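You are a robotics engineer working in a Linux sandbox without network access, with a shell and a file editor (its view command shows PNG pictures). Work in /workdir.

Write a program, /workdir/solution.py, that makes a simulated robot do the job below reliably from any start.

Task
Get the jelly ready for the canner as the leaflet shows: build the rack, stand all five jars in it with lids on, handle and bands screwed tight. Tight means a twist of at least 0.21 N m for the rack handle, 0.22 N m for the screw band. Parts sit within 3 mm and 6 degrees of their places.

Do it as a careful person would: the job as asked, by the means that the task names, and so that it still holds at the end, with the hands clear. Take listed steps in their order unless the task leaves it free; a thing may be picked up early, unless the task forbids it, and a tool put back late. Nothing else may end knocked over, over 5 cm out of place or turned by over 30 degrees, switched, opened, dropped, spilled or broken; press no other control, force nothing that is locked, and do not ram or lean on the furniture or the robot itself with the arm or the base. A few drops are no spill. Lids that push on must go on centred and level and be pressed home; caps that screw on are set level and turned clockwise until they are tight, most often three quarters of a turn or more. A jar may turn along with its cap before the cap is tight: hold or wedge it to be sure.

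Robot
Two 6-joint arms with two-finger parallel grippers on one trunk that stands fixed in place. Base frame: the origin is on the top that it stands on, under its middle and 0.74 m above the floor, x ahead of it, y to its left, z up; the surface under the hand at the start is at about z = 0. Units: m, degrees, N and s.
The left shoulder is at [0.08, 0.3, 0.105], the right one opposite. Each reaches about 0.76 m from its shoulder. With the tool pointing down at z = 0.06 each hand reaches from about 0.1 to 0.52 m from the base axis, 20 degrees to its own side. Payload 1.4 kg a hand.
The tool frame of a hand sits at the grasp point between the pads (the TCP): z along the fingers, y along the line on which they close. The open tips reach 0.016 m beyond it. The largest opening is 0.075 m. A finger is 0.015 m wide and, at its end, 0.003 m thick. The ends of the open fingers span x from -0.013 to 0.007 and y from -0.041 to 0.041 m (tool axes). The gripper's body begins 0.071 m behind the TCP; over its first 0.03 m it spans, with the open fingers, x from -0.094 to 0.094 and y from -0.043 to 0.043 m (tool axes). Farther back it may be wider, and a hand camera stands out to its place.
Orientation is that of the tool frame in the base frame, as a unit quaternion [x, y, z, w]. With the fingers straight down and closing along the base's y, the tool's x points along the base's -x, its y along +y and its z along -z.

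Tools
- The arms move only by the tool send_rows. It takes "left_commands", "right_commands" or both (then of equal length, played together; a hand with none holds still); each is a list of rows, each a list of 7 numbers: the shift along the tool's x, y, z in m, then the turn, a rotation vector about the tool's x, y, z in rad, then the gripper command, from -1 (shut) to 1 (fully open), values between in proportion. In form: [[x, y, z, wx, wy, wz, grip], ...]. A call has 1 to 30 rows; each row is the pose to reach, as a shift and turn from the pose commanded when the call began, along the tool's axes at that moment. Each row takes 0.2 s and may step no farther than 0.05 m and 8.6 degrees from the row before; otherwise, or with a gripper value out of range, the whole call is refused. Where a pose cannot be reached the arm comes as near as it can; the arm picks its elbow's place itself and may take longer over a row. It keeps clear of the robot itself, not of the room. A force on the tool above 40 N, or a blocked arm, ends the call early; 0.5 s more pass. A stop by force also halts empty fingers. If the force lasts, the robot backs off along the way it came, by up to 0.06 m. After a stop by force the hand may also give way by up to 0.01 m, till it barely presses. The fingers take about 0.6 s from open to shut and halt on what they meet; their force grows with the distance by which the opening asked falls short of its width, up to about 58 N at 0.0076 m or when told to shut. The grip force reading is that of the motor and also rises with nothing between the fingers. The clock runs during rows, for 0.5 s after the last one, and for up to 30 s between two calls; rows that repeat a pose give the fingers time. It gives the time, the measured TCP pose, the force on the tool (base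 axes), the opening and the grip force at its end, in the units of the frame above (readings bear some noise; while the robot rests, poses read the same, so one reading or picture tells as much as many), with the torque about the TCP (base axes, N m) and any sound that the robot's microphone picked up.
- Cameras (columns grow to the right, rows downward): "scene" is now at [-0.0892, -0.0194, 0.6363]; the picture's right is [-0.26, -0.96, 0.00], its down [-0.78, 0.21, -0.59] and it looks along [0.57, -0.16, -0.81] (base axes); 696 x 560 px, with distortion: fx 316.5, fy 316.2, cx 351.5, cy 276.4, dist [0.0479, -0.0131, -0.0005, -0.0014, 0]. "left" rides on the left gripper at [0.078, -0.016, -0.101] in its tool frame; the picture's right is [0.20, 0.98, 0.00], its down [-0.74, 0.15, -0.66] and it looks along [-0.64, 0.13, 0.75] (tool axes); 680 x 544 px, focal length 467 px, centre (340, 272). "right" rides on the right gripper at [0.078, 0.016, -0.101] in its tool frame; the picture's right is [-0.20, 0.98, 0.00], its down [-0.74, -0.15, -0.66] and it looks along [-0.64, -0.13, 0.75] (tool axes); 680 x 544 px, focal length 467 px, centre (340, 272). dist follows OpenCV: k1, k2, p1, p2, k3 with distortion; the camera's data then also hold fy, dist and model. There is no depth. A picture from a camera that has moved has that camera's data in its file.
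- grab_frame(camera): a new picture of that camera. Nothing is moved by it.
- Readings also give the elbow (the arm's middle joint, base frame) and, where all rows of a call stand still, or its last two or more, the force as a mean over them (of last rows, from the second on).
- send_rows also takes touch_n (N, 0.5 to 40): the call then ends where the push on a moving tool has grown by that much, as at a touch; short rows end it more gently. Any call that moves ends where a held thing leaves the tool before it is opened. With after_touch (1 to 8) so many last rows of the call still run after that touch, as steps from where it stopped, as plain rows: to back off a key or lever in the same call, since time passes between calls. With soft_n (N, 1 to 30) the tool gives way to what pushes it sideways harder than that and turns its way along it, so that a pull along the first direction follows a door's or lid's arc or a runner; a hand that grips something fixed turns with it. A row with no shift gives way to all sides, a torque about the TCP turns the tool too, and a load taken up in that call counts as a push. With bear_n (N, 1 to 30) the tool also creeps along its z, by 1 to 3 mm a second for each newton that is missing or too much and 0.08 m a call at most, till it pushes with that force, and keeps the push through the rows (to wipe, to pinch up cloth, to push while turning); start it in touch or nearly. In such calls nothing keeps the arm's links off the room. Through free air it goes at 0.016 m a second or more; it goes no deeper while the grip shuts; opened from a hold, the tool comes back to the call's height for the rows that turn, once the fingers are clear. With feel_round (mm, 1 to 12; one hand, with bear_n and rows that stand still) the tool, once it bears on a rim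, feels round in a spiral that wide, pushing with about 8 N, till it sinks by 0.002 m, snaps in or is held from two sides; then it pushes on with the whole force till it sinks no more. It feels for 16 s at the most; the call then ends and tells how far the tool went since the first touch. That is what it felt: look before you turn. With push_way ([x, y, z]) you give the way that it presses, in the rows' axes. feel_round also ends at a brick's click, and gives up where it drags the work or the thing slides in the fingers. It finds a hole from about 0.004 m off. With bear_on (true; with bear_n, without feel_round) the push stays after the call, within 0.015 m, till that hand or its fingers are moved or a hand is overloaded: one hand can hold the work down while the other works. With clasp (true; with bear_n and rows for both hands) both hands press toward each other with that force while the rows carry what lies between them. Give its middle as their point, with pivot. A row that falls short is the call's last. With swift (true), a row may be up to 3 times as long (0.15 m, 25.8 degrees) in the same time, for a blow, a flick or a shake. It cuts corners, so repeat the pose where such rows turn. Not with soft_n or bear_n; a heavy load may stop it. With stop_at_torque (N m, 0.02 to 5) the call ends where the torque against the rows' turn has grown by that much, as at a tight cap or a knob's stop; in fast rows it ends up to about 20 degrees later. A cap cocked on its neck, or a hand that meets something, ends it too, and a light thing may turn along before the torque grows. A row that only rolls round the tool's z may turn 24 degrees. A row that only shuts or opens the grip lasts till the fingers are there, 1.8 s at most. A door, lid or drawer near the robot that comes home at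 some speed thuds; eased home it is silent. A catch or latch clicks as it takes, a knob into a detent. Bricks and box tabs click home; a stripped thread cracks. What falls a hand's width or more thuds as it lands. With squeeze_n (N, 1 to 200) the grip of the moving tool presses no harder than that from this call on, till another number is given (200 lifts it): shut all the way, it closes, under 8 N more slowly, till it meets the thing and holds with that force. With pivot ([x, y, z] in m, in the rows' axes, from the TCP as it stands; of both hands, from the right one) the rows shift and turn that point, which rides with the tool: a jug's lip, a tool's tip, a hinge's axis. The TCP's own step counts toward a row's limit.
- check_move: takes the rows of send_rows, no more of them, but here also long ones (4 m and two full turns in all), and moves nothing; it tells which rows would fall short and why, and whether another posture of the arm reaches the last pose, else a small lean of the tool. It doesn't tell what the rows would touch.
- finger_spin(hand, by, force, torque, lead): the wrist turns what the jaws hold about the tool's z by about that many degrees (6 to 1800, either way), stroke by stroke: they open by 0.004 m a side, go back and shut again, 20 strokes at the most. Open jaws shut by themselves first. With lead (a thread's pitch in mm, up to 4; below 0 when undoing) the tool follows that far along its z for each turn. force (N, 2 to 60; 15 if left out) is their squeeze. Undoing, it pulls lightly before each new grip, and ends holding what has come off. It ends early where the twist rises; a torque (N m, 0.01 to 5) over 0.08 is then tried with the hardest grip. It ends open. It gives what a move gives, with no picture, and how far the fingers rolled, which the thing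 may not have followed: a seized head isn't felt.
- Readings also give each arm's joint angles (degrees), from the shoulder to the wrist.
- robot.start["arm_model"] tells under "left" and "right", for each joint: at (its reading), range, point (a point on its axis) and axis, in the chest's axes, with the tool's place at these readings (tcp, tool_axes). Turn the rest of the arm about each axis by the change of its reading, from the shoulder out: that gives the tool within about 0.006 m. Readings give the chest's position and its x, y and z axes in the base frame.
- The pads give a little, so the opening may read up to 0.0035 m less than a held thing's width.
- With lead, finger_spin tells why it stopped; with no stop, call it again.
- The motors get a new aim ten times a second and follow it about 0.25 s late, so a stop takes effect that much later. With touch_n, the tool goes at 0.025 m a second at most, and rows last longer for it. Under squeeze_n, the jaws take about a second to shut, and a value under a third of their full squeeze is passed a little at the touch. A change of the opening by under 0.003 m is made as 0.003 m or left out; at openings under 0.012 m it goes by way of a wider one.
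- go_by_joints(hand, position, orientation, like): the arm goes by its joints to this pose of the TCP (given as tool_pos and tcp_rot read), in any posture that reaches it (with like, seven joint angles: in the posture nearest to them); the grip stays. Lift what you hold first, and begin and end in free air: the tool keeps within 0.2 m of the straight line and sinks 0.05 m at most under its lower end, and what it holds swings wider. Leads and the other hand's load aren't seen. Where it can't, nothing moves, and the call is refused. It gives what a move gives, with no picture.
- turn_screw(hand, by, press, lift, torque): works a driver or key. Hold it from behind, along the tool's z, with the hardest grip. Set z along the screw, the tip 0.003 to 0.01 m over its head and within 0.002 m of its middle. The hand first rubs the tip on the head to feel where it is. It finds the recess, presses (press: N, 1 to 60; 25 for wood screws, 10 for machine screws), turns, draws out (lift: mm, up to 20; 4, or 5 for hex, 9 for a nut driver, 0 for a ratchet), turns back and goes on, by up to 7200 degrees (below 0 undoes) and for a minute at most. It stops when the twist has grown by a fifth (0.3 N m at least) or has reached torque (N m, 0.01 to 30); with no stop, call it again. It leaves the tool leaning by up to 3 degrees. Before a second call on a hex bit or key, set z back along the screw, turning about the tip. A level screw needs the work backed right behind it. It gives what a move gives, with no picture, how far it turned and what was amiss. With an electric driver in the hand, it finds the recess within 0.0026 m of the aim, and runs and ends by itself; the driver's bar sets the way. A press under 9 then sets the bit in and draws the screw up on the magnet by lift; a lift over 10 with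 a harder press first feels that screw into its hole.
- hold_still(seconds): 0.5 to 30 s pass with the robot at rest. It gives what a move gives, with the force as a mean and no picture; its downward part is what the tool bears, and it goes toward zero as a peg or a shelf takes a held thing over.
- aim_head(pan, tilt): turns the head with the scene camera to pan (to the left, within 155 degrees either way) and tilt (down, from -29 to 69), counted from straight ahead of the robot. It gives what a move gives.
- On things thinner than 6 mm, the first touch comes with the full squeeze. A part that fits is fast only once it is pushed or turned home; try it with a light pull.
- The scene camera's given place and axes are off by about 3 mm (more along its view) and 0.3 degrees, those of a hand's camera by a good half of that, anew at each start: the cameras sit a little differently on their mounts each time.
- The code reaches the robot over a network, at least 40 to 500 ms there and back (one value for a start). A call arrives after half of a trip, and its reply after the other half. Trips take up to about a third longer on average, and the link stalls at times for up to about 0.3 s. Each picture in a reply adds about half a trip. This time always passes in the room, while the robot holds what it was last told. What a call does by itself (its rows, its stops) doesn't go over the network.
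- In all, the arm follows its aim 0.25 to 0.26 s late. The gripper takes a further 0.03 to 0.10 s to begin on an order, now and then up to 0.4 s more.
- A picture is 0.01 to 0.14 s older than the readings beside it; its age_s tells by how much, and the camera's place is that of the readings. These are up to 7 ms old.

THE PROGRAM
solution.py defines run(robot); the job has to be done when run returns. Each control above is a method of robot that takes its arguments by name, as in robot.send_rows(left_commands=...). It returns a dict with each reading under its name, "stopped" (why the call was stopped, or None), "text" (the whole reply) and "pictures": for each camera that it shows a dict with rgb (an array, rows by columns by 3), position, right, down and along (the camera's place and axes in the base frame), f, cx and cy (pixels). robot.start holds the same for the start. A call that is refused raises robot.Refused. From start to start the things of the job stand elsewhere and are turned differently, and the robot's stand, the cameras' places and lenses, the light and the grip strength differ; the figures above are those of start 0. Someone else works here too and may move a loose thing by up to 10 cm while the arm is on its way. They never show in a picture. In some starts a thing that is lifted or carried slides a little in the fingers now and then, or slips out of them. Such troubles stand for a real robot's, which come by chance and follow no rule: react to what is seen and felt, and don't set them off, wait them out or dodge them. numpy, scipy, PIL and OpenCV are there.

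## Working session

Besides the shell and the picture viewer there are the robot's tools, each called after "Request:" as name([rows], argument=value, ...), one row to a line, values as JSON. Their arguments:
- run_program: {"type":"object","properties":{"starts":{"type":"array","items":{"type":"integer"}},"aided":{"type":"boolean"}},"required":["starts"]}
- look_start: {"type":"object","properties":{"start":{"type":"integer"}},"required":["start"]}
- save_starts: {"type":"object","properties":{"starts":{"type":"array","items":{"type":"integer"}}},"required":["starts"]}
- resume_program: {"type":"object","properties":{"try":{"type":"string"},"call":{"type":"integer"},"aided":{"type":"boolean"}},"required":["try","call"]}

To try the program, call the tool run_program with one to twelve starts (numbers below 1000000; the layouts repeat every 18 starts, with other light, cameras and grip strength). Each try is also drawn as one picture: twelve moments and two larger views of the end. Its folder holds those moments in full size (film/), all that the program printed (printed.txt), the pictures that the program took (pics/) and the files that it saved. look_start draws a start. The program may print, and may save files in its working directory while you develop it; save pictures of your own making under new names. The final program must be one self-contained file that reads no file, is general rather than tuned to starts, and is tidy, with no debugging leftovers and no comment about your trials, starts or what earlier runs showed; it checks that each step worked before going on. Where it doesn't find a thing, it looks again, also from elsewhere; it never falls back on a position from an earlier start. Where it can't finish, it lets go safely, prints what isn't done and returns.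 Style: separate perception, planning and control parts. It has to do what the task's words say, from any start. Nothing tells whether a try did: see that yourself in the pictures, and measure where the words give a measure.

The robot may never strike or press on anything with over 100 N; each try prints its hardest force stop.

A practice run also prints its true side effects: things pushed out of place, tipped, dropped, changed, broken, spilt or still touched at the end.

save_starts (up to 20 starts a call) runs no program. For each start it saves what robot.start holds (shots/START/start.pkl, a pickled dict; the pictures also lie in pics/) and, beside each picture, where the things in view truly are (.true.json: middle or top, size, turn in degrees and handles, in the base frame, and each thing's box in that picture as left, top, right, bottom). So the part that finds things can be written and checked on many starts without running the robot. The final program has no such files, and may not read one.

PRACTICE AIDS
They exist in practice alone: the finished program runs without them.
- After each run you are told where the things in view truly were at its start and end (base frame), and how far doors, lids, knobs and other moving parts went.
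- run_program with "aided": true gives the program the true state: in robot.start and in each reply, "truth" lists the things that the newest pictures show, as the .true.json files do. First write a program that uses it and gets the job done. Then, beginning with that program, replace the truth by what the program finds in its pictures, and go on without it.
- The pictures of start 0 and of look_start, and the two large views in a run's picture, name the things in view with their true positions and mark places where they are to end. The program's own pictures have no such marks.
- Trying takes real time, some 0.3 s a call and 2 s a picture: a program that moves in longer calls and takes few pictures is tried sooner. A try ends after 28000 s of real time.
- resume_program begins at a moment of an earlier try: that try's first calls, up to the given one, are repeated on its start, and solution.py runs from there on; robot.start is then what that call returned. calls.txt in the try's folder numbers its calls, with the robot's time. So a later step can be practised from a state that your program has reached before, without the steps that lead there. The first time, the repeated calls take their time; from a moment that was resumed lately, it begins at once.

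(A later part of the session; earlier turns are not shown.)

```bash
cd /workdir; cat dev/src/41_hand.py
```

```text
# ---------------------------------------------------------------------------
# Control: what a hand can do with a part
# ---------------------------------------------------------------------------

HARDEST_GRIP = 60
HANDLE_TWIST, BAND_TWIST = 0.3, 0.43    # N m as felt, well over what counts as tight

# How a part is offered to its place, try by try: tipped by so many degrees, nearer to the camera and aside in mm.
PLAIN_OFFERS = ((0, 0, 0), (0, 0, 0), (0, 0.8, 0), (0, -0.8, 0), (0, 0, 0.8), (0, 0, -0.8), (0, 1.5, 0), (0, -1.5, 0))
OFFERS = {LID: ((0, 0, 0), (0, 0, 1.2), (0, 0, -1.2), (0, 0, 0)),
          BAND: ((6, 0.7, 0), (0, 0, 0), (10, 1, 0), (6, 1.2, 0), (0, 0.5, 0), (6, 0.3, 0), (0, -0.5, 0), (10, 0.4, 0),
                 (6, 0.7, 0.6), (6, 0.7, -0.6), (6, -0.2, 0), (10, 1.6, 0))}


class Hand(Arm):
    def __init__(self, link, side, world):
        super().__init__(link, side)
        self.world = world
        self.cargo, self.grip = None, None    # the part that it holds, in tool axes, and how

    @property
    def foot(self):
        return self.cargo.frame[:3, 3]

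    @property
    def carried(self):
        return self.tool @ self.cargo.frame

    @property
    def ahead(self):
        """The level direction that leads away from the camera."""
        return unit(np.cross(self.tool[:3, 1], UP))

    @property
    def lean(self):
        """The angle in degrees that the hand makes with its cargo's axis."""
        return np.degrees(np.arctan2(-self.cargo.frame[0, 2], -self.cargo.frame[2, 2]))

    @property
    def mover(self):
        return Mover(self.model, self.grip.width if self.cargo else self.opening, self.cargo)

    def holds(self, grip):
        return abs(self.width + 0.001 - grip.width) < 0.0035

    # Getting about

    def go(self, tool, room=None):
        """Goes to a pose by a free route."""
        corners = self.mover.route(self.tool, tool, room or Room(self.world.columns()))
        if corners is None:
            raise Setback(f'the {self.side} arm finds no free way')
        note('go', legs=[round(100 * span(a, b)) for a, b in zip(corners, corners[1:])], to=tool)  #dev
        for a, b in zip(corners, corners[1:]):
            self.drive(a, b, span(a, b) / (0.032 if self.cargo else 0.042))
            if np.abs(self.q - b).max() > 0.04:
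                note('ASTRAY', by=np.degrees(self.q - b))  #dev
                self.reset_aim()
                self.drive(self.q, b, 2)

    def park(self):
        if travel(self.tool, parked(self.side)) > 0.08:
            self.go(parked(self.side))

    def retreat(self, far=0.035):
        """Draws the fingers back along their length, as far as the arm can."""
        for tool in (backed(self.tool, far * share) for share in (1, 0.7, 0.4)):
            if self.model.joints(tool, 0) is not None:
                return self.move(tool)

    # Taking up and setting down

    def close_on(self, part, grip, tool, squeeze):
        """Goes the last of the way and grips. Returns the part's pose in tool axes."""
        for _ in range(2):
            self.move(tool, 0.01)
            if np.linalg.norm(gap(self.tool, tool)[:3]) < 0.002:
                break
        if travel(self.tool, tool) > 0.015:
            raise Setback(f"the hand doesn't get to the {part.kind.name}")
        before = self.tool  #dev
        with suppress(Setback):
            self.shut(squeeze)
        note('shut', width=self.width * 1e3, miss=gap(tool, before), moved=gap(before, self.tool))  #dev
        if not self.holds(grip):
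            raise Setback(f'the fingers missed the {part.kind.name}')
        held = inverse(self.tool) @ part.frame
        return shifted(held, -apply(held, grip.height * UP) * (0, 1, 0))

    def seize(self, part, grip, tool):
        """Makes a part its cargo. A lid has to lie at the very tips, or they would land on the jar before it does."""
        flat = part.kind is LID and part.frame[2, 3] < self.world.ground(part.middle) + 0.006
        held = self.close_on(part, grip, backed(tool, 0, -0.0035 * flat), grip.squeeze)
        if part.kind is LID and not flat and (too_deep := grip.depth - held[2, 3]) > 0.0016:
            self.open(grip.width + 0.008)
            held = self.close_on(part, grip, backed(tool, too_deep / 3), grip.squeeze)
        self.cargo, self.grip, self.load = Part(part.kind, held), grip, part.kind.weight

    def take(self, part, grip, tool, backs=(APPROACH, APPROACH / 2)):
        """Comes up to a part, looking at it from these distances, and grips it."""
        self.opening = grip.opening
        self.go(backed(tool, backs[0]))
        for count in range(5):
            before, seen = part.frame, locate(self.look(), self.world, part, 0.008 if count else 0.02)
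            if seen is None:
                self.world.lose(part)
                raise Setback(f'the {part.kind.name} is not where it was')
            part.frame, part.sure, tool = seen, True, seen @ inverse(before) @ tool
            if seen[:3, 2] @ before[:3, 2] < 0.85 or part.kind is LID and seen[2, 3] < before[2, 3] - 0.006:
                raise Setback(f'the {part.kind.name} lies otherwise than it seemed to')
            if count >= len(backs) - 1 and distance(*(apply(f, grip.height * UP) for f in (before, seen))) < 0.004:
                break
            room = Room(self.world.columns(part))
            if part in self.world.loose and self.mover.crowding(backed(tool, 0, 0.004), room)[0] > 1:
                better = stance(self.model, part.kind, grip, Spot(seen, empty=False), inverse(seen) @ tool, room)[1]
                tool = tool if better is None else better
            self.go(backed(tool, backs[min(count + 1, len(backs) - 1)]))
        try:
            self.seize(part, grip, tool)
        except Setback:
            part.misses += 1
            if part.misses % 3 == 0:
                self.world.lose(part)
            raise
        self.world.take(part)

    def lift(self):
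        """Raises the cargo from where it stood or lay, and clear of the stud or the rings if that was in the rack."""
        tool = lifted(self.carried, self.tool)
        if self.world.in_rack(self.carried[:3, 3]):
            lowest = hull_points(self.cargo.kind, self.carried)[:, 2].min()
            tool = backed(self.tool, 0, max(self.cargo.kind.entry + HOVER - lowest, 0.01))
        if self.model.joints(tool, -0.02) is None:
            self.rise_to(apply(tool, self.foot)[2])
        else:
            self.move(tool, 0.008)

    def rise_to(self, height):
        self.move(self.model.tool(self.landing(self.q, self.foot, height)), 0.006)

    def see_cargo(self):
        """Looks how the cargo sits in the fingers. Returns the view with the cargo masked, or None if that's hidden."""
        view = self.look()
        if not self.holds(self.grip):
            raise Setback(f'the {self.cargo.kind.name} has slipped')
        hide_nearer(view, [part for part in self.world.racked() if part.kind is HANDLE], self.carried[:3, 3])
        if (held := locate_in_hand(view, self.tool, self.cargo, self.grip)) is None:
            return None
        self.cargo.frame = held
        hide_part(view, Part(self.cargo.kind, self.carried))
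        return view

    def over(self, frame, height):
        """The tool's pose from which the shoulder alone would lower the cargo by this height into that pose."""
        q = self.model.joints(frame @ inverse(self.cargo.frame), 0)
        if q is None:
            raise Setback(f'the place for the {self.cargo.kind.name} is out of reach')
        return self.model.tool(self.landing(q, self.foot, frame[2, 3] + height))

    def facing(self, spot, room):
        """The pose that the cargo is to take at a spot: that way round which suits the arm."""
        tool = stance(self.model, self.cargo.kind, self.grip, spot, inverse(self.cargo.frame), room)[1]
        if tool is None:
            raise Setback(f'no room to put the {self.cargo.kind.name} down')
        return tool @ self.cargo.frame

    def let_go(self):
        self.cargo, self.load = None, 0.0
        self.press(0)
        self.open(self.grip.opening)
        self.retreat()

    def set_down(self, spot):
        """Brings the cargo to a resting spot and lowers it till it stands."""
        kind, frame = self.cargo.kind, self.facing(spot, Room(self.world.columns()))
        self.go(self.over(frame, 0.025))
        self.see_cargo()
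        self.move(self.over(frame, HOVER))
        self.lower(self.foot, frame[2, 3] - 0.008)
        note('set down', at=self.carried, truth=(kind, frame))  #dev
        self.world.loose.append(Part(kind, shifted(frame, -spot.above * UP), sure=not spot.above))
        self.let_go()

    def drag(self, lid, tool, shift):
        """Sets the fingertips on a lid that lies flat, and draws it along. It may lag behind."""
        self.opening = DRAG_OPENING
        self.go(backed(tool, APPROACH))
        self.move(backed(tool, 0, 0.012), 0.01)
        drop = self.lower(FINGERTIP, self.world.ground(lid.middle)) - self.world.ground(lid.middle + shift) - 0.005
        note('on lid', tip=1e3 * apply(self.tool, FINGERTIP), force=self.force, truth=(LID, lid.frame))  #dev
        start, way = self.tool, shift - max(drop, 0) * UP
        self.pass_through([shifted(start, part * way) for part in np.linspace(0, 1, 16)], -3 * UP)
        lid.frame, lid.doubtful = shifted(lid.frame, shift / 2), True
        note('dragged', tip=1e3 * apply(self.tool, FINGERTIP), force=self.force)  #dev
        self.move(backed(self.tool, 0, 0.02))

    def abandon(self):
        """Lowers the cargo onto whatever is below it and lets go."""
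        with suppress(Setback):
            self.lower(self.foot, -0.005, touch_n=6)
        self.world.drop(Part(self.cargo.kind, self.carried))
        self.let_go()

    # Putting into the rack

    def aim_at(self, place, spin):
        """Hovers with the cargo till it and its place show in line. Returns its entry pose and the last view."""
        world, kind = self.world, self.cargo.kind
        rise, hover = pose(place=(kind.entry - kind.seat) * UP), HOVER + 0.012 * (kind is BAND)
        entry = world.rack @ world.seat(kind, place) @ rise @ spin
        for count in range(5):
            tool = self.over(entry, hover)
            if travel(self.tool, tool) > 0.03:
                self.go(tool)
            else:
                self.move(tool)
            if (view := self.see_cargo()) is None or (seat := locate_seat(view, world, kind, place)) is None:
                hover += 0.005
                continue
            entry = levelled(seat @ rise) @ spin
            miss = gap(self.model.tool(self.landing(self.q, self.foot, entry[2, 3])) @ self.cargo.frame, entry)
            note('aim', miss=miss)  #dev
            if count > 2 or np.linalg.norm(miss[:3]) < 0.0025 and np.linalg.norm(miss[3:]) < 0.03:
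                return entry, view
        if view is not None:
            world.refuse(kind, place)
        raise Setback(f"the {kind.name} or its place doesn't show")

    def feel_down(self, entry, depth):
        """Lowers the cargo through its entry pose, by that depth at most. Returns how far it has gone in."""
        self.trim(self.foot, entry[:3, 3], self.cargo.kind.slack)
        sunk = entry[2, 3] - self.lower(self.foot, entry[2, 3] - depth)
        note('lowered', sunk=1e3 * sunk, off=1e3 * (self.carried - entry)[:2, 3], truth=(self.cargo.kind, entry))  #dev
        return sunk

    def slide_in(self, entry):
        """Lowers the cargo onto the stud or into its ring. Returns whether it went all the way."""
        depth = self.cargo.kind.entry - self.cargo.kind.seat
        if self.feel_down(entry, 0.01) < 0.005:
            return False
        self.move(shifted(entry, -depth * UP) @ inverse(self.cargo.frame), 0.006)
        self.press(3)
        note('slid', above=1e3 * (self.carried[2, 3] - entry[2, 3] + depth))  #dev
        if self.carried[2, 3] < entry[2, 3] - depth + 0.0035:
            return True
        self.move(backed(entry @ inverse(self.cargo.frame), 0, 0.005), 0.006)
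        return False

    def lay_on(self, entry):
        """Lowers the lid onto the jar's rim. Returns whether it lies there.

        If a fingertip beside it lands on the rim first, it falls the last bit and is then pinched into line."""
        if (sunk := self.feel_down(entry, 0.006)) < -0.0042:
            return False
        if sunk < 0.001:
            self.rise_to(self.carried[2, 3] + 0.0012)
            self.open(self.grip.width + 0.004)
            self.open(self.grip.opening)
            self.lower(self.foot, entry[2, 3] - 0.003)
            self.shut(self.grip.squeeze)
            note('pinched', w=1e3 * self.width, z=1e3 * (self.carried - entry)[2, 3], truth=(LID, entry))  #dev
        return True

    def start_on(self, entry):
        """Sets the handle on the stud and gives it a first turn. Returns whether it stands on the thread."""
        for _ in range(3):
            self.feel_down(entry, 0.009)
            if (better := self.better_entry(entry)) is None:
                self.turn(entry, -FIRST_TURN, push=-5 * UP)
                self.press(1)
                return self.better_entry(entry) is None
            entry = better
            self.rise_to(self.carried[2, 3] + 0.012)
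            self.move(self.over(entry, HOVER))
        return False

    def better_entry(self, entry):
        """The pose to try next if the handle has landed beside the middle of the stud, else None."""
        if (view := self.see_cargo()) is None or (rack := locate_rack(view, self.world)) is None:
            return None if distance(self.carried[:3, 3], entry[:3, 3]) < 0.00135 else entry
        stud, foot = apply(rack, STUD_TOP * UP), self.carried[:3, 3]
        sunk_in, on_top = (view.on_level(view.project(foot), stud[2] - depth) for depth in (0.0023, 0))
        note('on stud', foot=(foot - stud) * 1e3, sunk_in=(sunk_in - stud) * 1e3, truth=(HANDLE, entry))  #dev
        return None if distance(sunk_in, stud) < 0.0013 else pose(entry[:3, :3], stud + foot - on_top)

    def tilt_on(self, entry):
        """Lowers the band over its lid, near side first if it is tipped. Returns whether it is on the thread."""
        tipped_over = np.hypot(*entry[:2, 2]) > 0.05
        if self.feel_down(entry, 0.005) > (-0.0015 if tipped_over else 0.0015):
            level = shifted(levelled(self.carried, entry[2, 3] - 0.0085), 0.0005 * tipped_over * self.ahead)
            self.pass_through([blend(self.tool, level @ inverse(self.cargo.frame), k / 6) for k in range(1, 7)])
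        self.press(3)
        self.see_cargo()
        note('tilted on', foot=1e3 * (self.carried - entry)[:3, 3], truth=(BAND, entry))  #dev
        return self.carried[2, 3] < entry[2, 3] - 0.0037

    def jar_follows(self, place):
        """Raises the band a little. If its jar comes along, it stands that back and returns True."""
        low = self.carried[2, 3]
        self.rise_to(low + 0.016)
        if (view := self.see_cargo()) is None or not hangs_on(view, self.world, self.carried, place):
            return False
        self.lower(self.foot, low - 0.003)
        return True

    def offer(self, place, spin):
        """One try at getting the cargo into its place. Returns whether it is in; if not, it hovers over it again."""
        kind = self.cargo.kind
        entry, view = self.aim_at(place, spin)
        if (beneath := {HANDLE: DIVIDER, BAND: LID}.get(kind)) and shows_amiss(view, self.world, beneath, place):
            self.rise_to(self.carried[2, 3] + 0.008)
            if (view := self.see_cargo()) is not None and shows_amiss(view, self.world, beneath, place):
                self.world.unseat(beneath, place)
                raise Setback(f"the {beneath.name} doesn't sit well")
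        if {HANDLE: self.start_on, LID: self.lay_on, BAND: self.tilt_on}.get(kind, self.slide_in)(entry):
            return True
        if kind is BAND:
            return self.jar_follows(place)
        self.rise_to(self.carried[2, 3] + 0.012)
        return False

    def put_in(self, place, room):
        """Brings the cargo to its place in the rack and lets go once it sits there."""
        world, kind = self.world, self.cargo.kind
        seat = world.rack @ world.seat(kind, place)
        frame = self.facing(Spot(seat, place), room)
        across = unit((frame @ inverse(self.cargo.frame))[:3, 1] * (1, 1, 0))
        for tilt, nearer, aside in OFFERS.get(kind, PLAIN_OFFERS):
            shift = (aside * across - nearer * np.cross(across, UP)) / 1000
            offered = pose(rot(-np.radians(tilt) * across) @ frame[:3, :3], frame[:3, 3] + shift)
            if self.offer(place, inverse(seat) @ offered):
                return self.leave_in(place)
            if not kind.seat_leans[0] - 5 < self.lean < kind.seat_leans[1] + 5:
                raise Setback(f'the {kind.name} has swivelled in the fingers')
        world.refuse(kind, place)
        raise Setback(f"the {kind.name} doesn't go into its place")

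    def leave_in(self, place):
        self.world.put(self.cargo.kind, place)
        self.let_go()

    # Screwing

    def sight(self, part, place):
        """Looks where a part in the rack stands now. Returns whether it shows."""
        if (seen := locate_racked(self.look(), self.world, part.kind.shape, part.frame, place)) is not None:
            part.frame = pose(part.frame[:3, :3], seen[:3, 3])
        return seen is not None

    def stroke(self, part, hold, halts, push):
        """Grips a part in the rack and turns it clockwise, halting at these angles to feel the twist.

        Lets go and returns True as soon as that has been high twice; else it turns back for the next stroke."""
        grip, made, high = part.kind.grips[0], 0, 0
        self.close_on(part, grip, part.frame @ hold, HARDEST_GRIP)
        start = self.tool
        for angle in halts:
            self.turn(part.frame, made - angle, turned(start, part.frame, -made), -push * UP)
            made, high = angle, (high + 1) * (self.twist_about(part.frame) > HANDLE_TWIST)
            note('stroke', deg=np.degrees(made), z=part.frame[2, 3] * 1e3, twist=self.twist_about(part.frame), force=self.force, truth=(part.kind, part.frame), truth2=('plate', part.frame))  #dev
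            if high == 2:
                break
        self.press(0)
        self.open(grip.width + TURNING_PLAY)
        if high < 2:
            self.turn(part.frame, made, backed(turned(part.frame @ hold, part.frame, -made), 0.008))
        return high == 2

    def wring(self, holder):
        """Gives the band one stroke while the other hand holds the glass. Returns whether both feel it tight."""
        start, jar = self.tool, self.carried
        idle = np.array([hand.twist_about(jar) for hand in (self, holder)])
        with suppress(Setback):
            for angle in np.linspace(0, TWIST, 9)[1:]:
                self.pass_through([turned(start, jar, -angle)], 0 * UP)
                felt = np.abs([hand.twist_about(jar) for hand in (self, holder)] - idle)
                note('wring', deg=np.degrees(angle), felt=felt, idle=idle, force=np.r_[self.force, holder.force], w=1e3 * np.array([self.width, holder.width]), truth=(BAND, jar), truth2=(JAR, jar))  #dev
                if felt.mean() > BAND_TWIST and felt.min() > BAND_TWIST / 2 or felt[0] > 2 * BAND_TWIST:
                    return True
        return False

    def grip_afresh(self, holder, jar, hold):
        """Lets the other hand bear the jar, turns back, and takes its band again with this pose in its frame."""
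        self.press(0)
        self.load = 0.0
        self.open(self.grip.width + TURNING_PLAY)
        self.move(backed(jar.frame @ hold, 0.006))
        jar.frame = locate_carried(self.look(), holder, jar)
        self.seize(jar, self.grip, jar.frame @ hold)
```

```bash
cd /workdir; cat dev/src/26_close.py; cat dev/src/40_arm.py
```

```text
# ---------------------------------------------------------------------------
# Perception: close looks with a hand's camera
# ---------------------------------------------------------------------------

GOOD_FIT = 0.42
RACK_ON_PLATE = pose(rot(UP * 0.1 * np.pi), -PLATE_TOP * UP)    # the leaflet has a ring between two spokes of holes
STANDING = np.array([0.003, 0.003, 0.002, 0.012, 0.012, 0.02])
TUMBLED = np.array([0.005, 0.005, 0.004, 0.12, 0.12, 0.12])
LID_SPREAD = np.array([0.002, 0.002, 0.001, 0.03, 0.03, 0.001])


def levelled(frame, height=None):
    """The frame stood upright, at its own height or the one given."""
    up = frame[:3, 2] * np.sign(frame[2, 2])
    place = frame[:3, 3] if height is None else frame[:3, 3] * (1, 1, 0) + height * UP
    return pose(rot(np.cross(up, UP)) @ frame[:3, :3], place)


def swung(frame):
    """The frame, and the same turned by up to a tenth of a turn either way."""
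    return [frame @ pose(rot(UP * angle)) for angle in sorted(np.linspace(-0.6, 0.6, 13), key=abs)]


def hide_part(view, part, spare=0.0):
    """Masks a part, but for the openings in it."""
    out = ring(20)[0]
    if part.kind is BAND and not spare:
        for ways in zip(out, np.roll(out, 1, 0)):
            view.hide(apply(part.frame, [way * radius + z * UP for way in ways for radius, z in BAND_SECTION]), 2)
        return
    for radius, low, high in part.kind.hull if part.kind is not DIVIDER else part.kind.hull[1:]:
        view.hide(apply(part.frame, np.vstack([out * (radius + spare) + z * UP for z in (low, high + spare)])))


def hide_nearer(view, parts, point):
    for part in parts:
        if distance(part.middle, view.eye) < distance(point, view.eye) - 0.02:
            hide_part(view, part, 0.001)


def attitudes(view, world, part):
    """A part in every way that it may stand or lie, on the same line of sight. From afar these look alike."""
    kind, axis = part.kind, part.frame[:3, 2]
    if kind in (DIVIDER, HANDLE):
        return [part.frame]
    poses = []
    for rest in world.rests(kind):
        way = rest[:3, 2] * (-1 if kind is SPACER and rest[:3, 2] @ axis < 0 else 1)
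        turn = Rotation.align_vectors([way], [axis])[0].as_matrix() @ part.frame[:3, :3]
        middle = view.on_level(view.project(part.middle), Part(kind, rest).middle[2] + world.ground(part.middle))
        poses.append(pose(turn, middle - kind.hull[-1][2] / 2 * way))
    return poses


def handle_poses(view, world, handle):
    """A lying handle swung a little about its knob, with either end on whatever may be under it."""
    seen, axis = apply(handle.frame, KNOB * UP), handle.frame[:3, 2]
    for swing, below_knob in itertools.product((0, -0.1, 0.1, -0.22, 0.22), world.grounds(seen)):
        knob = view.on_level(view.project(seen), below_knob + 0.0165)
        foot = knob * (1, 1, 0) - KNOB * heading(bearing(axis) + swing)
        for below_foot in world.grounds(foot):
            way = unit(knob - foot - (below_foot + 0.009) * UP)
            yield pose(rot(np.cross(axis, way)) @ handle.frame[:3, :3], knob - KNOB * way)


def resting_poses(view, world, part):
    """How a part that is about there may rest. A jar or a band may stand aslant over a mat's edge."""
    radius, point = part.kind.hull[0][0], part.frame[:3, 3]
    if part.kind is HANDLE and abs(part.frame[2, 2]) < 0.2:
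        return [part.frame, *handle_poses(view, world, part)]
    if part.kind is DIVIDER:
        return swung(part.frame) + swung(shifted(part.frame, PLATE_TOP * UP)) * (DIVIDER in world.upset)
    if part.frame[2, 2] < 0.7 or part.kind not in (JAR, BAND) or abs(world.inside_mat(point)) > radius + 0.012:
        return [part.frame]
    inward = unit([world.inside_mat(point + 0.001 * axis) - world.inside_mat(point) for axis in np.eye(3)])
    turn = levelled(part.frame)[:3, :3]
    return [part.frame] + [pose(rot(slope * np.cross(inward, UP)) @ turn, point * (1, 1, 0) + height * UP)
                           for slope, height in ((0, 0), (0, MAT_TOP), (0.17, 0.004), (0.28, 0.0065))]


def leaning(part):
    """A part tipped a little in every direction, as when it has come to rest on something."""
    return [pose(rot(0.22 * way), part.middle + 0.003 * UP) @ shifted(part.frame, -part.middle) for way in ring(6)[0]]


def look_alikes(kind, frame):
    """Poses the other way round in which a part looks much the same."""
    return [end_for_end(kind, frame, share) for share in (1, 0.7)]


def locate(view, world, part, search):
    """The pose of a part that lies within `search` of where it is thought to, or None."""
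    hide_nearer(view, [other for other in world.loose + world.racked() if other is not part], part.middle)
    kind, spread = part.kind, (search / 2, search / 2, 0.003, 0.04, 0.04, 0.15)
    frame, fit = fit_outline(view, kind.shape, resting_poses(view, world, part), spread, search)
    if kind is HANDLE:
        again = fit_outline(view, kind.shape, resting_poses(view, world, Part(HANDLE, frame)), spread, search / 2)
        frame, fit = max((frame, fit), again, key=second)
    if kind is SPACER or kind is LID and kind in world.upset:
        other, other_fit = fit_outline(view, kind.shape, attitudes(view, world, part), spread, search)
        frame, fit = (other, other_fit) if other_fit > fit + 0.03 else (frame, fit)
    if kind.falls and kind is not LID and kind in world.upset and fit < 0.6:
        other, other_fit = fit_outline(view, kind.shape, look_alikes(kind, frame), spread, search)
        frame, fit = (other, other_fit) if other_fit > fit + 0.08 else (frame, fit)
    if fit < GOOD_FIT + 0.1:
        other, other_fit = fit_outline(view, kind.shape, leaning(part), (0.01, 0.01, 0.006, 0.1, 0.1, 0.15), search)
        frame, fit = (other, other_fit) if other_fit > GOOD_FIT + 0.1 else (frame, fit)
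    note('locate', kind.name, fit=fit, at=frame, moved=gap(part.frame, frame), truth=(kind, frame))  #dev
    if kind is LID and fit < GOOD_FIT and world.place_under(part) is not None:
        frame, fit = part.frame, GOOD_FIT
    by_paint = part.sure and kind not in (SPACER, DIVIDER) and fit > 0.25 and kind.paint.share([view], frame) > 0.5
    if fit < GOOD_FIT and not by_paint or kind is LID and shows_jelly(view, frame[:3, 3]):
        return None
    return levelled(frame) if abs(frame[2, 2]) > 0.998 else frame


def locate_in_hand(view, tool, cargo, grip):
    """The cargo's pose in tool axes, or None. Between flat pads it can slide and swivel."""
    pads = apply(cargo.frame, grip.height * UP)
    for angles, search, enough in (((0, -0.08, 0.08), 0.005, 0.6), ((-0.18, 0.18, -0.3, 0.3, 0), 0.012, GOOD_FIT)):
        guesses = [tool @ pose(rot((0, angle, 0)), pads) @ shifted(cargo.frame, -pads) for angle in angles]
        if cargo.kind is DIVIDER:
            guesses += swung(tool @ cargo.frame)
        frame, fit = fit_outline(view, cargo.kind.shape, guesses, (0.6 * search, 0.001, 0.6 * search, 0.03, 0.08, 0.03),
                                 search, tool[:3, :3])
        note('in hand', cargo.kind.name, fit=fit, moved=gap(cargo.frame, inverse(tool) @ frame))  #dev
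        if fit > enough * (0.75 if cargo.kind is DIVIDER else 1):
            return inverse(tool) @ frame
    return None


def locate_rack(view, world, wide=False):
    """The rack's pose by the holes in its plate, else by the outlines of its parts, or None."""
    if sighting := sight_plate(view, world.rack[:3, 3]):
        rack = view.frame @ sighting[0] @ RACK_ON_PLATE
        rack = rack @ fifths(rack, world.rack)
        note('plate', n=sighting[1], moved=gap(world.rack, rack))  #dev
    else:
        parts = [(part.kind.shape, inverse(world.rack) @ part.frame) for part in world.racked()]
        guesses = swung(world.rack) if wide else [world.rack]
        rack, fit = fit_outline(view, Group([(PLATE, pose())] + parts), guesses, STANDING, 0.015 if wide else 0.008)
        note('rack', fit=fit, moved=gap(world.rack, rack))  #dev
        if fit < (1 if wide else 0.7) * GOOD_FIT:
            return None
    world.rack = levelled(rack, 0)
    return rack


def locate_racked(view, world, shape, frame, place):
    """The pose of something that stands about there in a place of the rack, or None."""
    hide_nearer(view, world.racked(place), frame[:3, 3])
    found, fit = fit_outline(view, shape, swung(frame) if shape is DIVIDER.shape else [frame], STANDING, 0.007)
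    if shape is LID.shape:
        found, fit = fit_outline(view, shape, [found, frame], (0.004, 0.004, 0.002, 0.08, 0.08, 0.001), 0.015)
    note('racked', fit=fit, moved=gap(frame, found))  #dev
    return found if fit > GOOD_FIT else None


def locate_seat(view, world, kind, place):
    """The pose that a part is to take in the rack, as this picture shows it, or None."""
    if kind not in (LID, BAND):
        rack = locate_rack(view, world)
        return None if rack is None else rack @ world.seat(kind, place)
    shape = JAR.shape if kind is LID else LIDDED_JAR
    if (jar := locate_racked(view, world, shape, world.rack @ world.placed[JAR, place], place)) is None:
        return None
    world.placed[JAR, place] = levelled(inverse(world.rack) @ jar, JAR.seat)
    seat = jar @ pose(place=(LID.seat - JAR.seat) * UP)
    if kind is BAND:
        lid, fit = fit_outline(view, LID.shape, [seat], LID_SPREAD, 0.007)
        note('lid', fit=fit, moved=gap(seat, lid), truth=(LID, lid), truth2=(JAR, jar))  #dev
        seat = shifted(lid if fit > GOOD_FIT else seat, (BAND.seat - LID.seat) * UP)
    return seat


def measure_seated(view, world, kind, place):
    """How far a part in the rack is off its place, as a shift and a turn, or None. Notes how it stands."""
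    if kind not in (LID, BAND):
        locate_rack(view, world)
    if (found := locate_racked(view, world, kind.shape, world.rack @ world.placed[kind, place], place)) is None:
        return None
    found = inverse(world.rack) @ found
    if kind is DIVIDER:
        found = found @ fifths(found, np.eye(4))
    world.placed[kind, place] = found if kind is LID else levelled(found, kind.seat)
    return gap(world.seat(kind, place), found)


def sits_well(kind, off):
    """Judges what `measure_seated` gives. What was felt to slide home sits well even if it doesn't show."""
    if off is None:
        return kind in (SPACER, JAR, SEALED_JAR)
    askew = np.hypot(off[3], off[4]) > 0.05 or kind is DIVIDER and abs(off[5]) > 0.06
    home = np.hypot(off[0], off[1]) < 0.006 and off[2] < (0.0065 if kind is BAND else 0.005)
    return kind is HANDLE or home and not askew


def shows_jelly(view, middle):
    """Whether a jar's mouth is open, by the colour round its middle."""
    red, green, _ = np.median(sample(view.rgb.astype(np.float32), view.project(middle + 0.008 * ring(12)[0])), 0)
    return red > 1.8 * green


def shows_amiss(view, world, kind, place):
    """Whether this picture shows that a part in the rack doesn't sit well."""
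    if (off := measure_seated(view, world, kind, place)) is None:
        return kind is LID
    note('beneath', off=off)  #dev
    return not sits_well(kind, off)


def hangs_on(view, world, band, place):
    """Whether the jar of a place has come along with its band, which has been raised to this pose."""
    standing = world.rack @ world.placed[JAR, place]
    hanging = pose(standing[:3, :3], band[:3, 3] - (BAND_ON_JAR + 0.002) * UP)
    hide_nearer(view, world.racked(place), standing[:3, 3])
    fits = [fit_outline(view, LIDDED_JAR, [frame], (0.0015, 0.0015, 0.001, 0.012, 0.012, 0.02), 0.004)[1]
            for frame in (standing, hanging)]
    lid_left = fit_outline(view, LID.shape, [levelled(world.rack @ world.placed[LID, place])], LID_SPREAD, 0.005)[1]
    note('hangs', fits=np.array(fits), lid=lid_left, truth=(JAR, standing))  #dev
    return lid_left < 0.52 and fits[1] > fits[0] - 0.08


def locate_carried(view, carrier, part):
    """The pose of a part that another hand holds about where it is thought to, or else that very pose."""
    for finger in finger_slices(carrier.width):
        view.hide(apply(carrier.tool, finger[:3].reshape(-1, 3)), 6)
    found, fit = fit_outline(view, part.kind.shape, [part.frame], (0.004, 0.004, 0.004, 0.02, 0.02, 0.02), 0.012)
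    note('carried', fit=fit, moved=gap(part.frame, found))  #dev
    return found if fit > GOOD_FIT else part.frame


# ---------------------------------------------------------------------------
# Control: one arm
# ---------------------------------------------------------------------------

FRICTION = np.radians([0.3, 0.75, 0.5, 0.45, 0.52, 0.48])    # how far a moving joint trails its aim
FLEX = np.radians([0, 0.03, 0.02, 0.45, 0.4, 0])              # bend beyond the motor, per N m
BACKLASH = np.radians([0.18, 0.06, 0.04, 0.03, 0.1, 0.04])
STAND_TILT = np.array([0, -0.016, 0])
STIFFNESS = np.array([80, 80, 80, 40, 10, 10.0])             # N m a radian
MOST_LAG = 0.22    # a joint that ends farther from its aim has been held back


def eased(rows):
    """Shares of a way, one for each row, that slow down toward its end."""
    return np.sin(np.linspace(0, 0.45 * np.pi, int(1.4 * rows) + 3)[1:]) / np.sin(0.45 * np.pi)


class ArmModel:
    """What lies between an arm's readings and where its hand and camera truly are."""

    # The unknowns: offsets of the joints, the camera's seat, the links' flex, and the shift and tilt of the whole arm.
    SPREAD = np.r_[np.repeat([0.01, 0.04, 0.0004, 0.003], 3), 0.6, 1.5, 0.3, 0.6, np.full(3, 0.003), 0.005, 0.005]

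    def __init__(self, side, mount, home, values=None):
        """At the joint readings `home`, those of the start, the tool is about where it is read to be."""
        self.side, self.home = side, home
        self.values = np.zeros(len(self.SPREAD)) if values is None else values
        self.offset = self.values[:6]
        self.mount = mount @ nudge(self.values[6:12])
        self.flex = FLEX * (1 + np.r_[0, self.values[12:16], 0])
        tilt = pose(rot(np.r_[self.values[19:21], 0] + STAND_TILT))
        astray = forward(side, self.true_joints(home, 0), tilt) - forward(side, home)
        self.stand = shifted(tilt, self.values[16:19] - astray[:3, 3])

    def links(self, q):
        return link_frames(self.side, q, self.stand)

    def tool(self, q):
        return forward(self.side, q, self.stand)

    def true_joints(self, read, ways, torques=None):
        torques = gravity_torques(read) if torques is None else torques
        return read + self.offset + self.flex * torques - BACKLASH * ways

    def read_joints(self, true, ways=0):
        read = true - self.offset
        return read - self.flex * gravity_torques(read) + BACKLASH * ways

    def joints(self, tool, margin=0.02):
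        """Joints for a true tool pose if the arm can get there, else None."""
        q = solve_joints(self.side, inverse(self.stand) @ tool)
        if q is None:
            return None
        read = q - self.offset
        return q if np.all((read > JOINT_LOW + margin) & (read < JOINT_HIGH - margin)) else None


class Setback(Exception):
    """A step has not gone as planned."""


class Link:
    """The line to the robot. It passes each reply on to both arms."""

    def __init__(self, robot):
        self.robot, self.arms = robot, []

    def call(self, name, **arguments):
        """Uses one of the robot's controls and returns the reply."""
        try:
            reply = getattr(self.robot, name)(**arguments)
        except self.robot.Refused as refusal:
            raise Setback(f'refused: {refusal}') from refusal
        for arm in self.arms:
            arm.take_reading(reply)
        return reply

    def picture(self, camera):
        return self.robot.grab_frame(camera=camera)['pictures'][camera]


class Arm:
    """Moves one arm in true coordinates, leading each soft joint by what it trails."""

    def __init__(self, link, side):
        self.link, self.side = link, side
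        self.opening, self.load = FULL_OPENING, 0.0
        self.wood = None    # how the table's colour looks to its camera
        self.ways, self.bias, self.friction = np.zeros(6), np.zeros(6), FRICTION.copy()
        self.take_reading(link.robot.start)
        self.aim = self.read.copy()
        self.model = ArmModel(side, camera_mount(side), self.read)
        link.arms.append(self)

    def take_reading(self, reply):
        side = self.side
        angles = np.array(reply[side + '_joint angles'], float)[[0, 1, 3, 4, 5, 6]] - (0, 0, 90, 90, 90, 0)
        q = np.radians(angles) * ((-1, 1, 1, 1, -1, -1) if side == 'left' else 1)
        told = pose(Rotation.from_quat(reply[side + '_tcp_rot']).as_matrix(), reply[side + '_tool_pos'])
        weights = np.array([10, 10, 10, 1, 1, 1.0])
        system = np.vstack([jacobian(side, q) * weights[:, None], np.eye(6)])
        self.read = q + np.linalg.lstsq(system, np.r_[gap(forward(side, q), told) * weights, np.zeros(6)],
                                        rcond=None)[0]
        self.width = reply[side + '_gripper_width']
        self.force = np.array(reply[side + '_wrist_force'])
        self.torque = np.array(reply[side + '_torque'])

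    @property
    def q(self):
        return self.model.true_joints(self.read, self.ways)

    @property
    def tool(self):
        return self.model.tool(self.q)

    def send(self, aims, **options):
        """Plays a list of joint aims."""
        tools, grip = [forward(self.side, self.aim)], float(np.clip(2 * self.opening / FULL_OPENING - 1, -1, 1))
        for aim in aims:
            start, end = tools[-1], forward(self.side, np.clip(aim, JOINT_LOW, JOINT_HIGH))
            step = gap(start, end)
            parts = int(max(np.linalg.norm(step[:3]) / 0.049, np.linalg.norm(step[3:]) / 0.147)) + 1
            tools += [blend(start, end, (k + 1) / parts) for k in range(parts)]
        for k in range(0, len(tools) - 1, 30):
            steps = [inverse(tools[k]) @ tool for tool in tools[k + 1:k + 31]]
            rows = [[*step[:3, 3].tolist(), *rotvec(step[:3, :3]).tolist(), grip] for step in steps]
            reply = self.link.call('send_rows', **{self.side + '_commands': rows}, **options)
            if stopped := reply.get('stopped'):
                note('stopped', stopped, force=self.force, torque=self.torque, at=self.tool)  #dev
                for arm in self.link.arms:
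                    arm.reset_aim()
                raise Setback(f'the {self.side} arm was stopped: {stopped}')
        self.aim = np.clip(aims[-1], JOINT_LOW, JOINT_HIGH)
        astray = np.abs(self.aim - self.read).max()
        if astray > 0.1: note('LAG', by=np.degrees(self.aim - self.read))  #dev
        if astray > MOST_LAG or 'hand out of reach' in reply['text']:
            self.reset_aim()
        if astray > MOST_LAG:
            raise Setback(f'the {self.side} arm has fallen short of its aim')

    def reset_aim(self):
        """Commands the present pose, or one near it, since a stopped call leaves the commanded one unknown."""
        present = np.clip(self.read + self.bias, JOINT_LOW, JOINT_HIGH)
        for share in (0, 0.03, 0.08, 0):
            self.aim = present + share * (self.model.home - present)
            tool = forward(self.side, self.aim)
            with suppress(Setback):
                self.link.call('go_by_joints', hand=self.side, position=tool[:3, 3].tolist(),
                               orientation=Rotation.from_matrix(tool[:3, :3]).as_quat().tolist())
                return

    def follow(self, path, push=None):
        """Runs through true joint positions, one a row, pressing with the force `push`."""
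        last, ways, aims = self.q, self.ways.copy(), []
        moved = np.zeros(6)
        for q in path:
            moving = np.abs(q - last) > 0.002
            moved = np.where(moving & (np.sign(q - last) != ways), 0, moved) + np.abs(q - last) * moving
            ways = np.where(moving, np.sign(q - last), ways)
            last = np.where(moving, q, last)
            aims.append(self.model.read_joints(q, ways) + self.sag(q, push) + self.friction * ways * (moved > 0))
        self.send(aims)
        self.ways = ways
        if push is None:
            surplus = (self.aim - self.read - self.sag(last) - self.friction * ways) * (moved > 0.03)
            self.bias += 0.25 * np.clip(surplus, -0.006, 0.006)
            self.friction += 0.1 * np.clip(surplus, -0.006, 0.006) * ways

    def sag(self, q, push=None):
        """How far the aim has to lie beyond q to bear the load and to press."""
        force = self.load * UP + (0 if push is None else push)
        return self.bias + jacobian(self.side, q)[:3].T @ force / STIFFNESS

    def pass_through(self, tools, push=None):
        """Runs through true tool poses, one a row."""
        path = [self.model.joints(tool, -0.03) for tool in tools]
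        if any(q is None for q in path):
            raise Setback(f"a pose is out of the {self.side} arm's reach")
        self.follow(path, push)

    def move(self, tool, step=0.02):
        """Goes straight to a true tool pose, easing into it."""
        start = self.tool
        way = gap(start, tool)
        rows = max(np.linalg.norm(way[:3]) / step, np.linalg.norm(way[3:]) / 0.14)
        self.pass_through([blend(start, tool, part) for part in eased(rows)])

    def drive(self, start, end, rows):
        """Runs straight from one joint position to another in about so many rows, easing into it."""
        self.follow(start + np.outer(eased(rows), end - start))

    def turn(self, frame, angle, start=None, push=None):
        """Turns the tool about the axis of a frame, from where it is or from the pose given."""
        start = self.tool if start is None else start
        angles = np.linspace(0, angle, int(abs(angle) / 0.13) + 2)[1:]
        self.pass_through([turned(start, frame, part) for part in angles], push)

    def press(self, force):
        """Presses down with this force where it is; with none, it takes the strain off what it touches."""
        self.follow([self.q] * 2, push=-force * UP)

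    def open(self, width):
        self.opening = width
        self.send([self.aim])

    def shut(self, squeeze):
        self.opening = 0.0
        self.send([self.aim], squeeze_n=squeeze)

    def landing(self, q, point, height):
        """These joints with the shoulder alone turned till a point of the tool is at that height."""
        q = q.copy()
        for _ in range(3):
            at = apply(self.model.tool(q), point)
            q[1] += (at[2] - height) / max(shoulder_lever(self.side, q, at), 0.08)
        return q

    def trim(self, point, goal, slack):
        """Makes small moves of the wrist till the shoulder alone would lower a point of the tool onto the goal.

        Friction lets a joint stop anywhere near its aim, but always in the same place if it comes from one side."""
        lead = np.zeros(6)
        for attempt in range(9):
            q = self.landing(self.q, point, goal[2])
            landed, tolerance = apply(self.model.tool(q), point), slack + 0.00005 * attempt
            miss = (goal - landed)[:2]
            if np.linalg.norm(miss) < tolerance:
                break
            axes, points = joint_lines(self.model.links(q))
            levers = np.cross(axes, landed - points)[:, :2]
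            for joints in ([5], [3, 5], [4, 5], [3, 4]):
                change = np.linalg.lstsq(levers[joints].T, miss, rcond=None)[0]
                if np.linalg.norm(levers[joints].T @ change - miss) < 0.7 * tolerance and np.abs(change).max() < 0.035:
                    break
            wanted, end = self.read[joints] + change, self.read + self.sag(self.q)
            end[joints] += change + 0.8 * self.friction[joints] + lead[joints]
            back = end.copy()
            back[joints] -= np.radians(2.2)
            self.send([back, back, (back + end) / 2, end])
            self.ways[joints] = 1
            lead[joints] += (wanted - self.read[joints]) / (attempt + 1.5)
        note('trim', n=attempt, miss=miss * 1e3)  #dev

    def lower(self, point, height, **options):
        """Slowly lowers a point of the tool toward a height, by the shoulder alone. Returns how low it has got.

        The joints are so soft that a centimetre too far presses with a few newtons only."""
        q = self.q
        end = self.read + self.sag(q) + self.landing(q, point, height) - q + self.friction * (0, 1, 0, 0, 0, 0)
        rows = int(abs(apply(self.tool, point)[2] - height) / 0.002) + 2
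        self.send(np.linspace(self.aim, end, rows)[1:], **options)
        self.ways[1] = 1
        return apply(self.tool, point)[2]

    def twist_about(self, frame):
        """The torque on the hand about a frame's axis."""
        return (self.torque + np.cross(self.tool[:3, 3] - frame[:3, 3], self.force)) @ frame[:3, 2]

    def look(self):
        view = View(self.link.picture(self.side), self.tool @ self.model.mount)
        hide_hand(view, self.tool, self.width)
        if self.wood is not None:
            view.wood = self.wood
        return view
```

```bash
cd /workdir; cat tmp/ff.py; cat dev/inject.py; cat tmp/sub.py; cat dev/n.sh; cat dev/lib.py
```

```text
exec(open('/workdir/dev/lib.py').read())
import time
K={k.name[:3]:k for k in KINDS+(SEALED_JAR,)}
def views_upto(P,n):
    es=[]; k=n
    while k>0 and P[k]['cam']==P[n]['cam'] and len(es)<7 and P[k]['state'][P[k]['cam']]['width']>0.07: es.append(P[k]); k-=1
    vs=[hview(e)[0] for e in es]; wood=np.median([view_of(e).wood for e in [e for e in P[1:] if e['cam']==P[n]['cam']][:5]],0)
    for v in vs: v.wood=wood
    return vs
def note(*a,**k):
    if a[0]!='fallen': return
    kind,F=k['truth']; c=Part(kind,F).middle; nm={'jar':'jelly','sealed jar':'jelly'}.get(kind.name,kind.name)
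    ts=sorted([t for t in TR if nm in t['name']],key=lambda t:distance(t['centre'],c))[:1]
    print('   spot',k['spot'].round(),'mid',(c*1e3).round(),'t%.0f'%np.degrees(np.arccos(F[2,2])),'fit %.2f share %.2f'%(k['fit'],k['share']),'OVER'*k['over'],[((np.array(t['centre'])-c)*1e3).round().tolist()+[round(t['tilt'])] for t in ts])
    global LAST; LAST=F
if __name__=='__main__':
  ims=[]
  for a in sys.argv[1:]:
    r,s,n,kn,*xy=a.split(':'); log,P=load(f'{r}_start{s}'); n=int(n); vs=views_upto(P,n); w=world_of(P[n]); TR=sum([P[k]['truth'] or [] for k in range(n,n-5,-1)],[])
    w.loose=[p for p in w.loose if p.kind is not K[kn] or not (w.in_rack(p.middle) or abs(p.frame[2,3]-.02)<1e-6 or xy and distance(p.middle,np.array([*map(float,xy),0])/1e3)<.04)]; t=time.time(); print(a,len(vs)); LAST=None; p=find_fallen(vs,w,K[kn],np.array([*map(float,xy),0])/1e3 if xy else w.rack[:3,3]); print('   ->',p is not None,'%.0fs'%(time.time()-t))
    if p is not None:
        for v in sorted(vs,key=lambda v:-len(trace(v,p.kind.shape,p.frame)[0]))[:2]: ims.append(show(v,[(p.kind.shape,p.frame)],1,140))
  if ims: grid(ims,4,'o')
_follow = Arm.follow
def follow(self, path, push=None):
    cargo = getattr(self, 'cargo', None)
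    if cargo and push is None and all(arm.opening for arm in self.link.arms if arm is not self):
        if not hasattr(Watch, 'due'):
            rng = np.random.default_rng(int(abs(self.world.rack[0, 3]) * 1e7))
            early = rng.choice(['jar', 'handle', 'divider', 'spacer'], p=[.5, .3, .1, .1]); late = rng.choice(['lid', 'band'], p=[.65, .35])
            rows = dict(jar=200, handle=50, divider=35, spacer=40, lid=200, band=170)
            Watch.due = {'sealed jar': rng.integers(0, 300), str(early): rng.integers(0, rows[early]), str(late): rng.integers(0, rows[late])}
            note('DUE', str(Watch.due))
        name = cargo.kind.name
        if name in Watch.due:
            for k, q in enumerate(path):
                at = self.model.tool(q) @ cargo.frame
                if hull_points(cargo.kind, at)[:, 2].min() > 0.028 and k > 0:
                    Watch.due[name] -= 1
                    if Watch.due[name] < 0:
                        del Watch.due[name]
                        _follow(self, list(path)[:k + 1])
                        note('INJECT', name, at=self.carried); self.open(min(self.grip.width + 0.022, FULL_OPENING)); self.shut(8)
                        raise Setback('injected drop')
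    return _follow(self, path, push)
Arm.follow = follow
Watch.span, Watch.most = 4500, 18
def sub(f,a,b,n=1):
    p='/workdir/dev/src/'+f.replace('.py','')+'.py' if not f.startswith('/') else f; s=open(p).read(); assert s.count(a)>=1,(f,a); open(p,'w').write(s.replace(a,b) if n==0 else s.replace(a,b,n))
def between(f,a,b,new):
    p='/workdir/dev/src/'+f.replace('.py','')+'.py' if not f.startswith('/') else f; s=open(p).read(); i=s.index(a); j=s.index(b,i+1) if b else len(s); open(p,'w').write(s[:i]+new+s[j:])
#!/bin/bash
# n.sh run [from to] : notes without routine lines
awk -v a=${2:-0} -v b=${3:-99999} '$1>=a && $1<=b' /workdir/runs/$1*/notes.txt | grep -v -E " (go|survey) " | sed -e 's/  */ /g' | cut -c1-${W:-190}
import sys, glob, os, pickle, cv2, numpy as np
np.set_printoptions(precision=3,suppress=True,linewidth=190)
exec(''.join(open(f).read() for f in sorted(glob.glob('/workdir/dev/src/*.py'))))
def load(run):
    run=sorted(glob.glob(f'/workdir/runs/{run}*'))[0]
    log=pickle.load(open(run+'/log.pkl','rb'))
    fs=sorted([f for f in glob.glob(f'{run}/pics/*.png') if not os.path.basename(f).startswith('000_')],key=lambda f:int(os.path.basename(f).split('_')[0]))
    pics=[e for e in log if 'pic' in e]
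    fs=fs[len(fs)-len(pics):]
    for e,f in zip(pics,fs):
        e['cam']=list(e['pic'])[0]; e['p']=e['pic'][e['cam']]; e['file']=f
    return log,[None]+pics
def picture(e): return dict(e['p'],rgb=cv2.imread(e['file'])[:,:,::-1].copy())
def view_of(e):
    v=View(picture(e),e['state'][e['cam']]['cam'] if e['cam']!='scene' and 'state' in e else None)
    return v
def grid(ims,cols,out):
    ims=list(ims)
    while len(ims)%cols: ims.append(np.zeros_like(ims[0]))
    cv2.imwrite(f'/workdir/tmp/{out}.png',np.vstack([np.hstack(ims[i:i+cols]) for i in range(0,len(ims),cols)])[:,:,::-1])
def show(v,items,Z=3,S=110,c=None,asp=.7):
    P=[trace(v,sh,F)[1] for sh,F in items]; c=np.vstack(P).mean(0).round() if c is None else np.array(c)
    im=cv2.warpAffine(v.rgb,np.array([[Z,0,-Z*(c[0]-S)+(Z-1)/2],[0,Z,-Z*(c[1]-S*asp)+(Z-1)/2]],float),(int(2*S*Z),int(2*asp*S*Z)),flags=cv2.INTER_CUBIC)
    for px,col in zip(P,((0,0,255),(0,255,0),(255,0,255),(0,255,255))*9):
        for p in px: cv2.circle(im,tuple(((p-(c-(S,S*asp)))*Z+(Z-1)/2).round().astype(int)),2 if Z>2 else 1,col,-1)
    return im
def hview(e):
    v=view_of(e); st=e['state'][e['cam']]; hide_hand(v,st['tool'],st['width']); return v,st['tool']
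def world_of(e):
    w=World(); d=e['world']; K={k.name:k for k in KINDS+(SEALED_JAR,)}
    w.mats,w.leaflet,w.rack,w.cloth,w.pucks=d['mats'],d['leaflet'],d['rack'],d['cloth'],d['pucks']
    w.loose=[Part(K[n],F,s) for n,F,s in d['loose']]; w.ghosts=[Part(K[n],F,s) for n,F,s in d['ghosts']]
    w.placed={(K[n],p):F for (n,p),F in d['placed'].items()}; w.tight={(K[n],p) for n,p in d['tight']}; w.sealed=d.get('sealed',set()); w.upset={K[n] for n in d.get('upset',())}
    return w
def note(*a,**k): pass
def loose_of(w,kind,near=None):
    ps=[p for p in w.loose if p.kind is kind]
    return ps[0] if near is None else min(ps,key=lambda p:distance(p.middle,near))
def tru(e,name): return [(t['centre'],t['yaw'],t['tilt']) for t in e['truth'] if name in t['name']]
def model_of(e,side):
    st=e['state'][side]; vals=np.r_[st['values'],np.zeros(21)][:21]; vals[6:12]=0
    m=ArmModel(side,inverse(st['tool'])@st['cam'],np.radians([0,25,-14.5,-10.3,0,0]),vals)
    m.stand=st['tool']@inverse(forward(side,st['q']))
    return m
```

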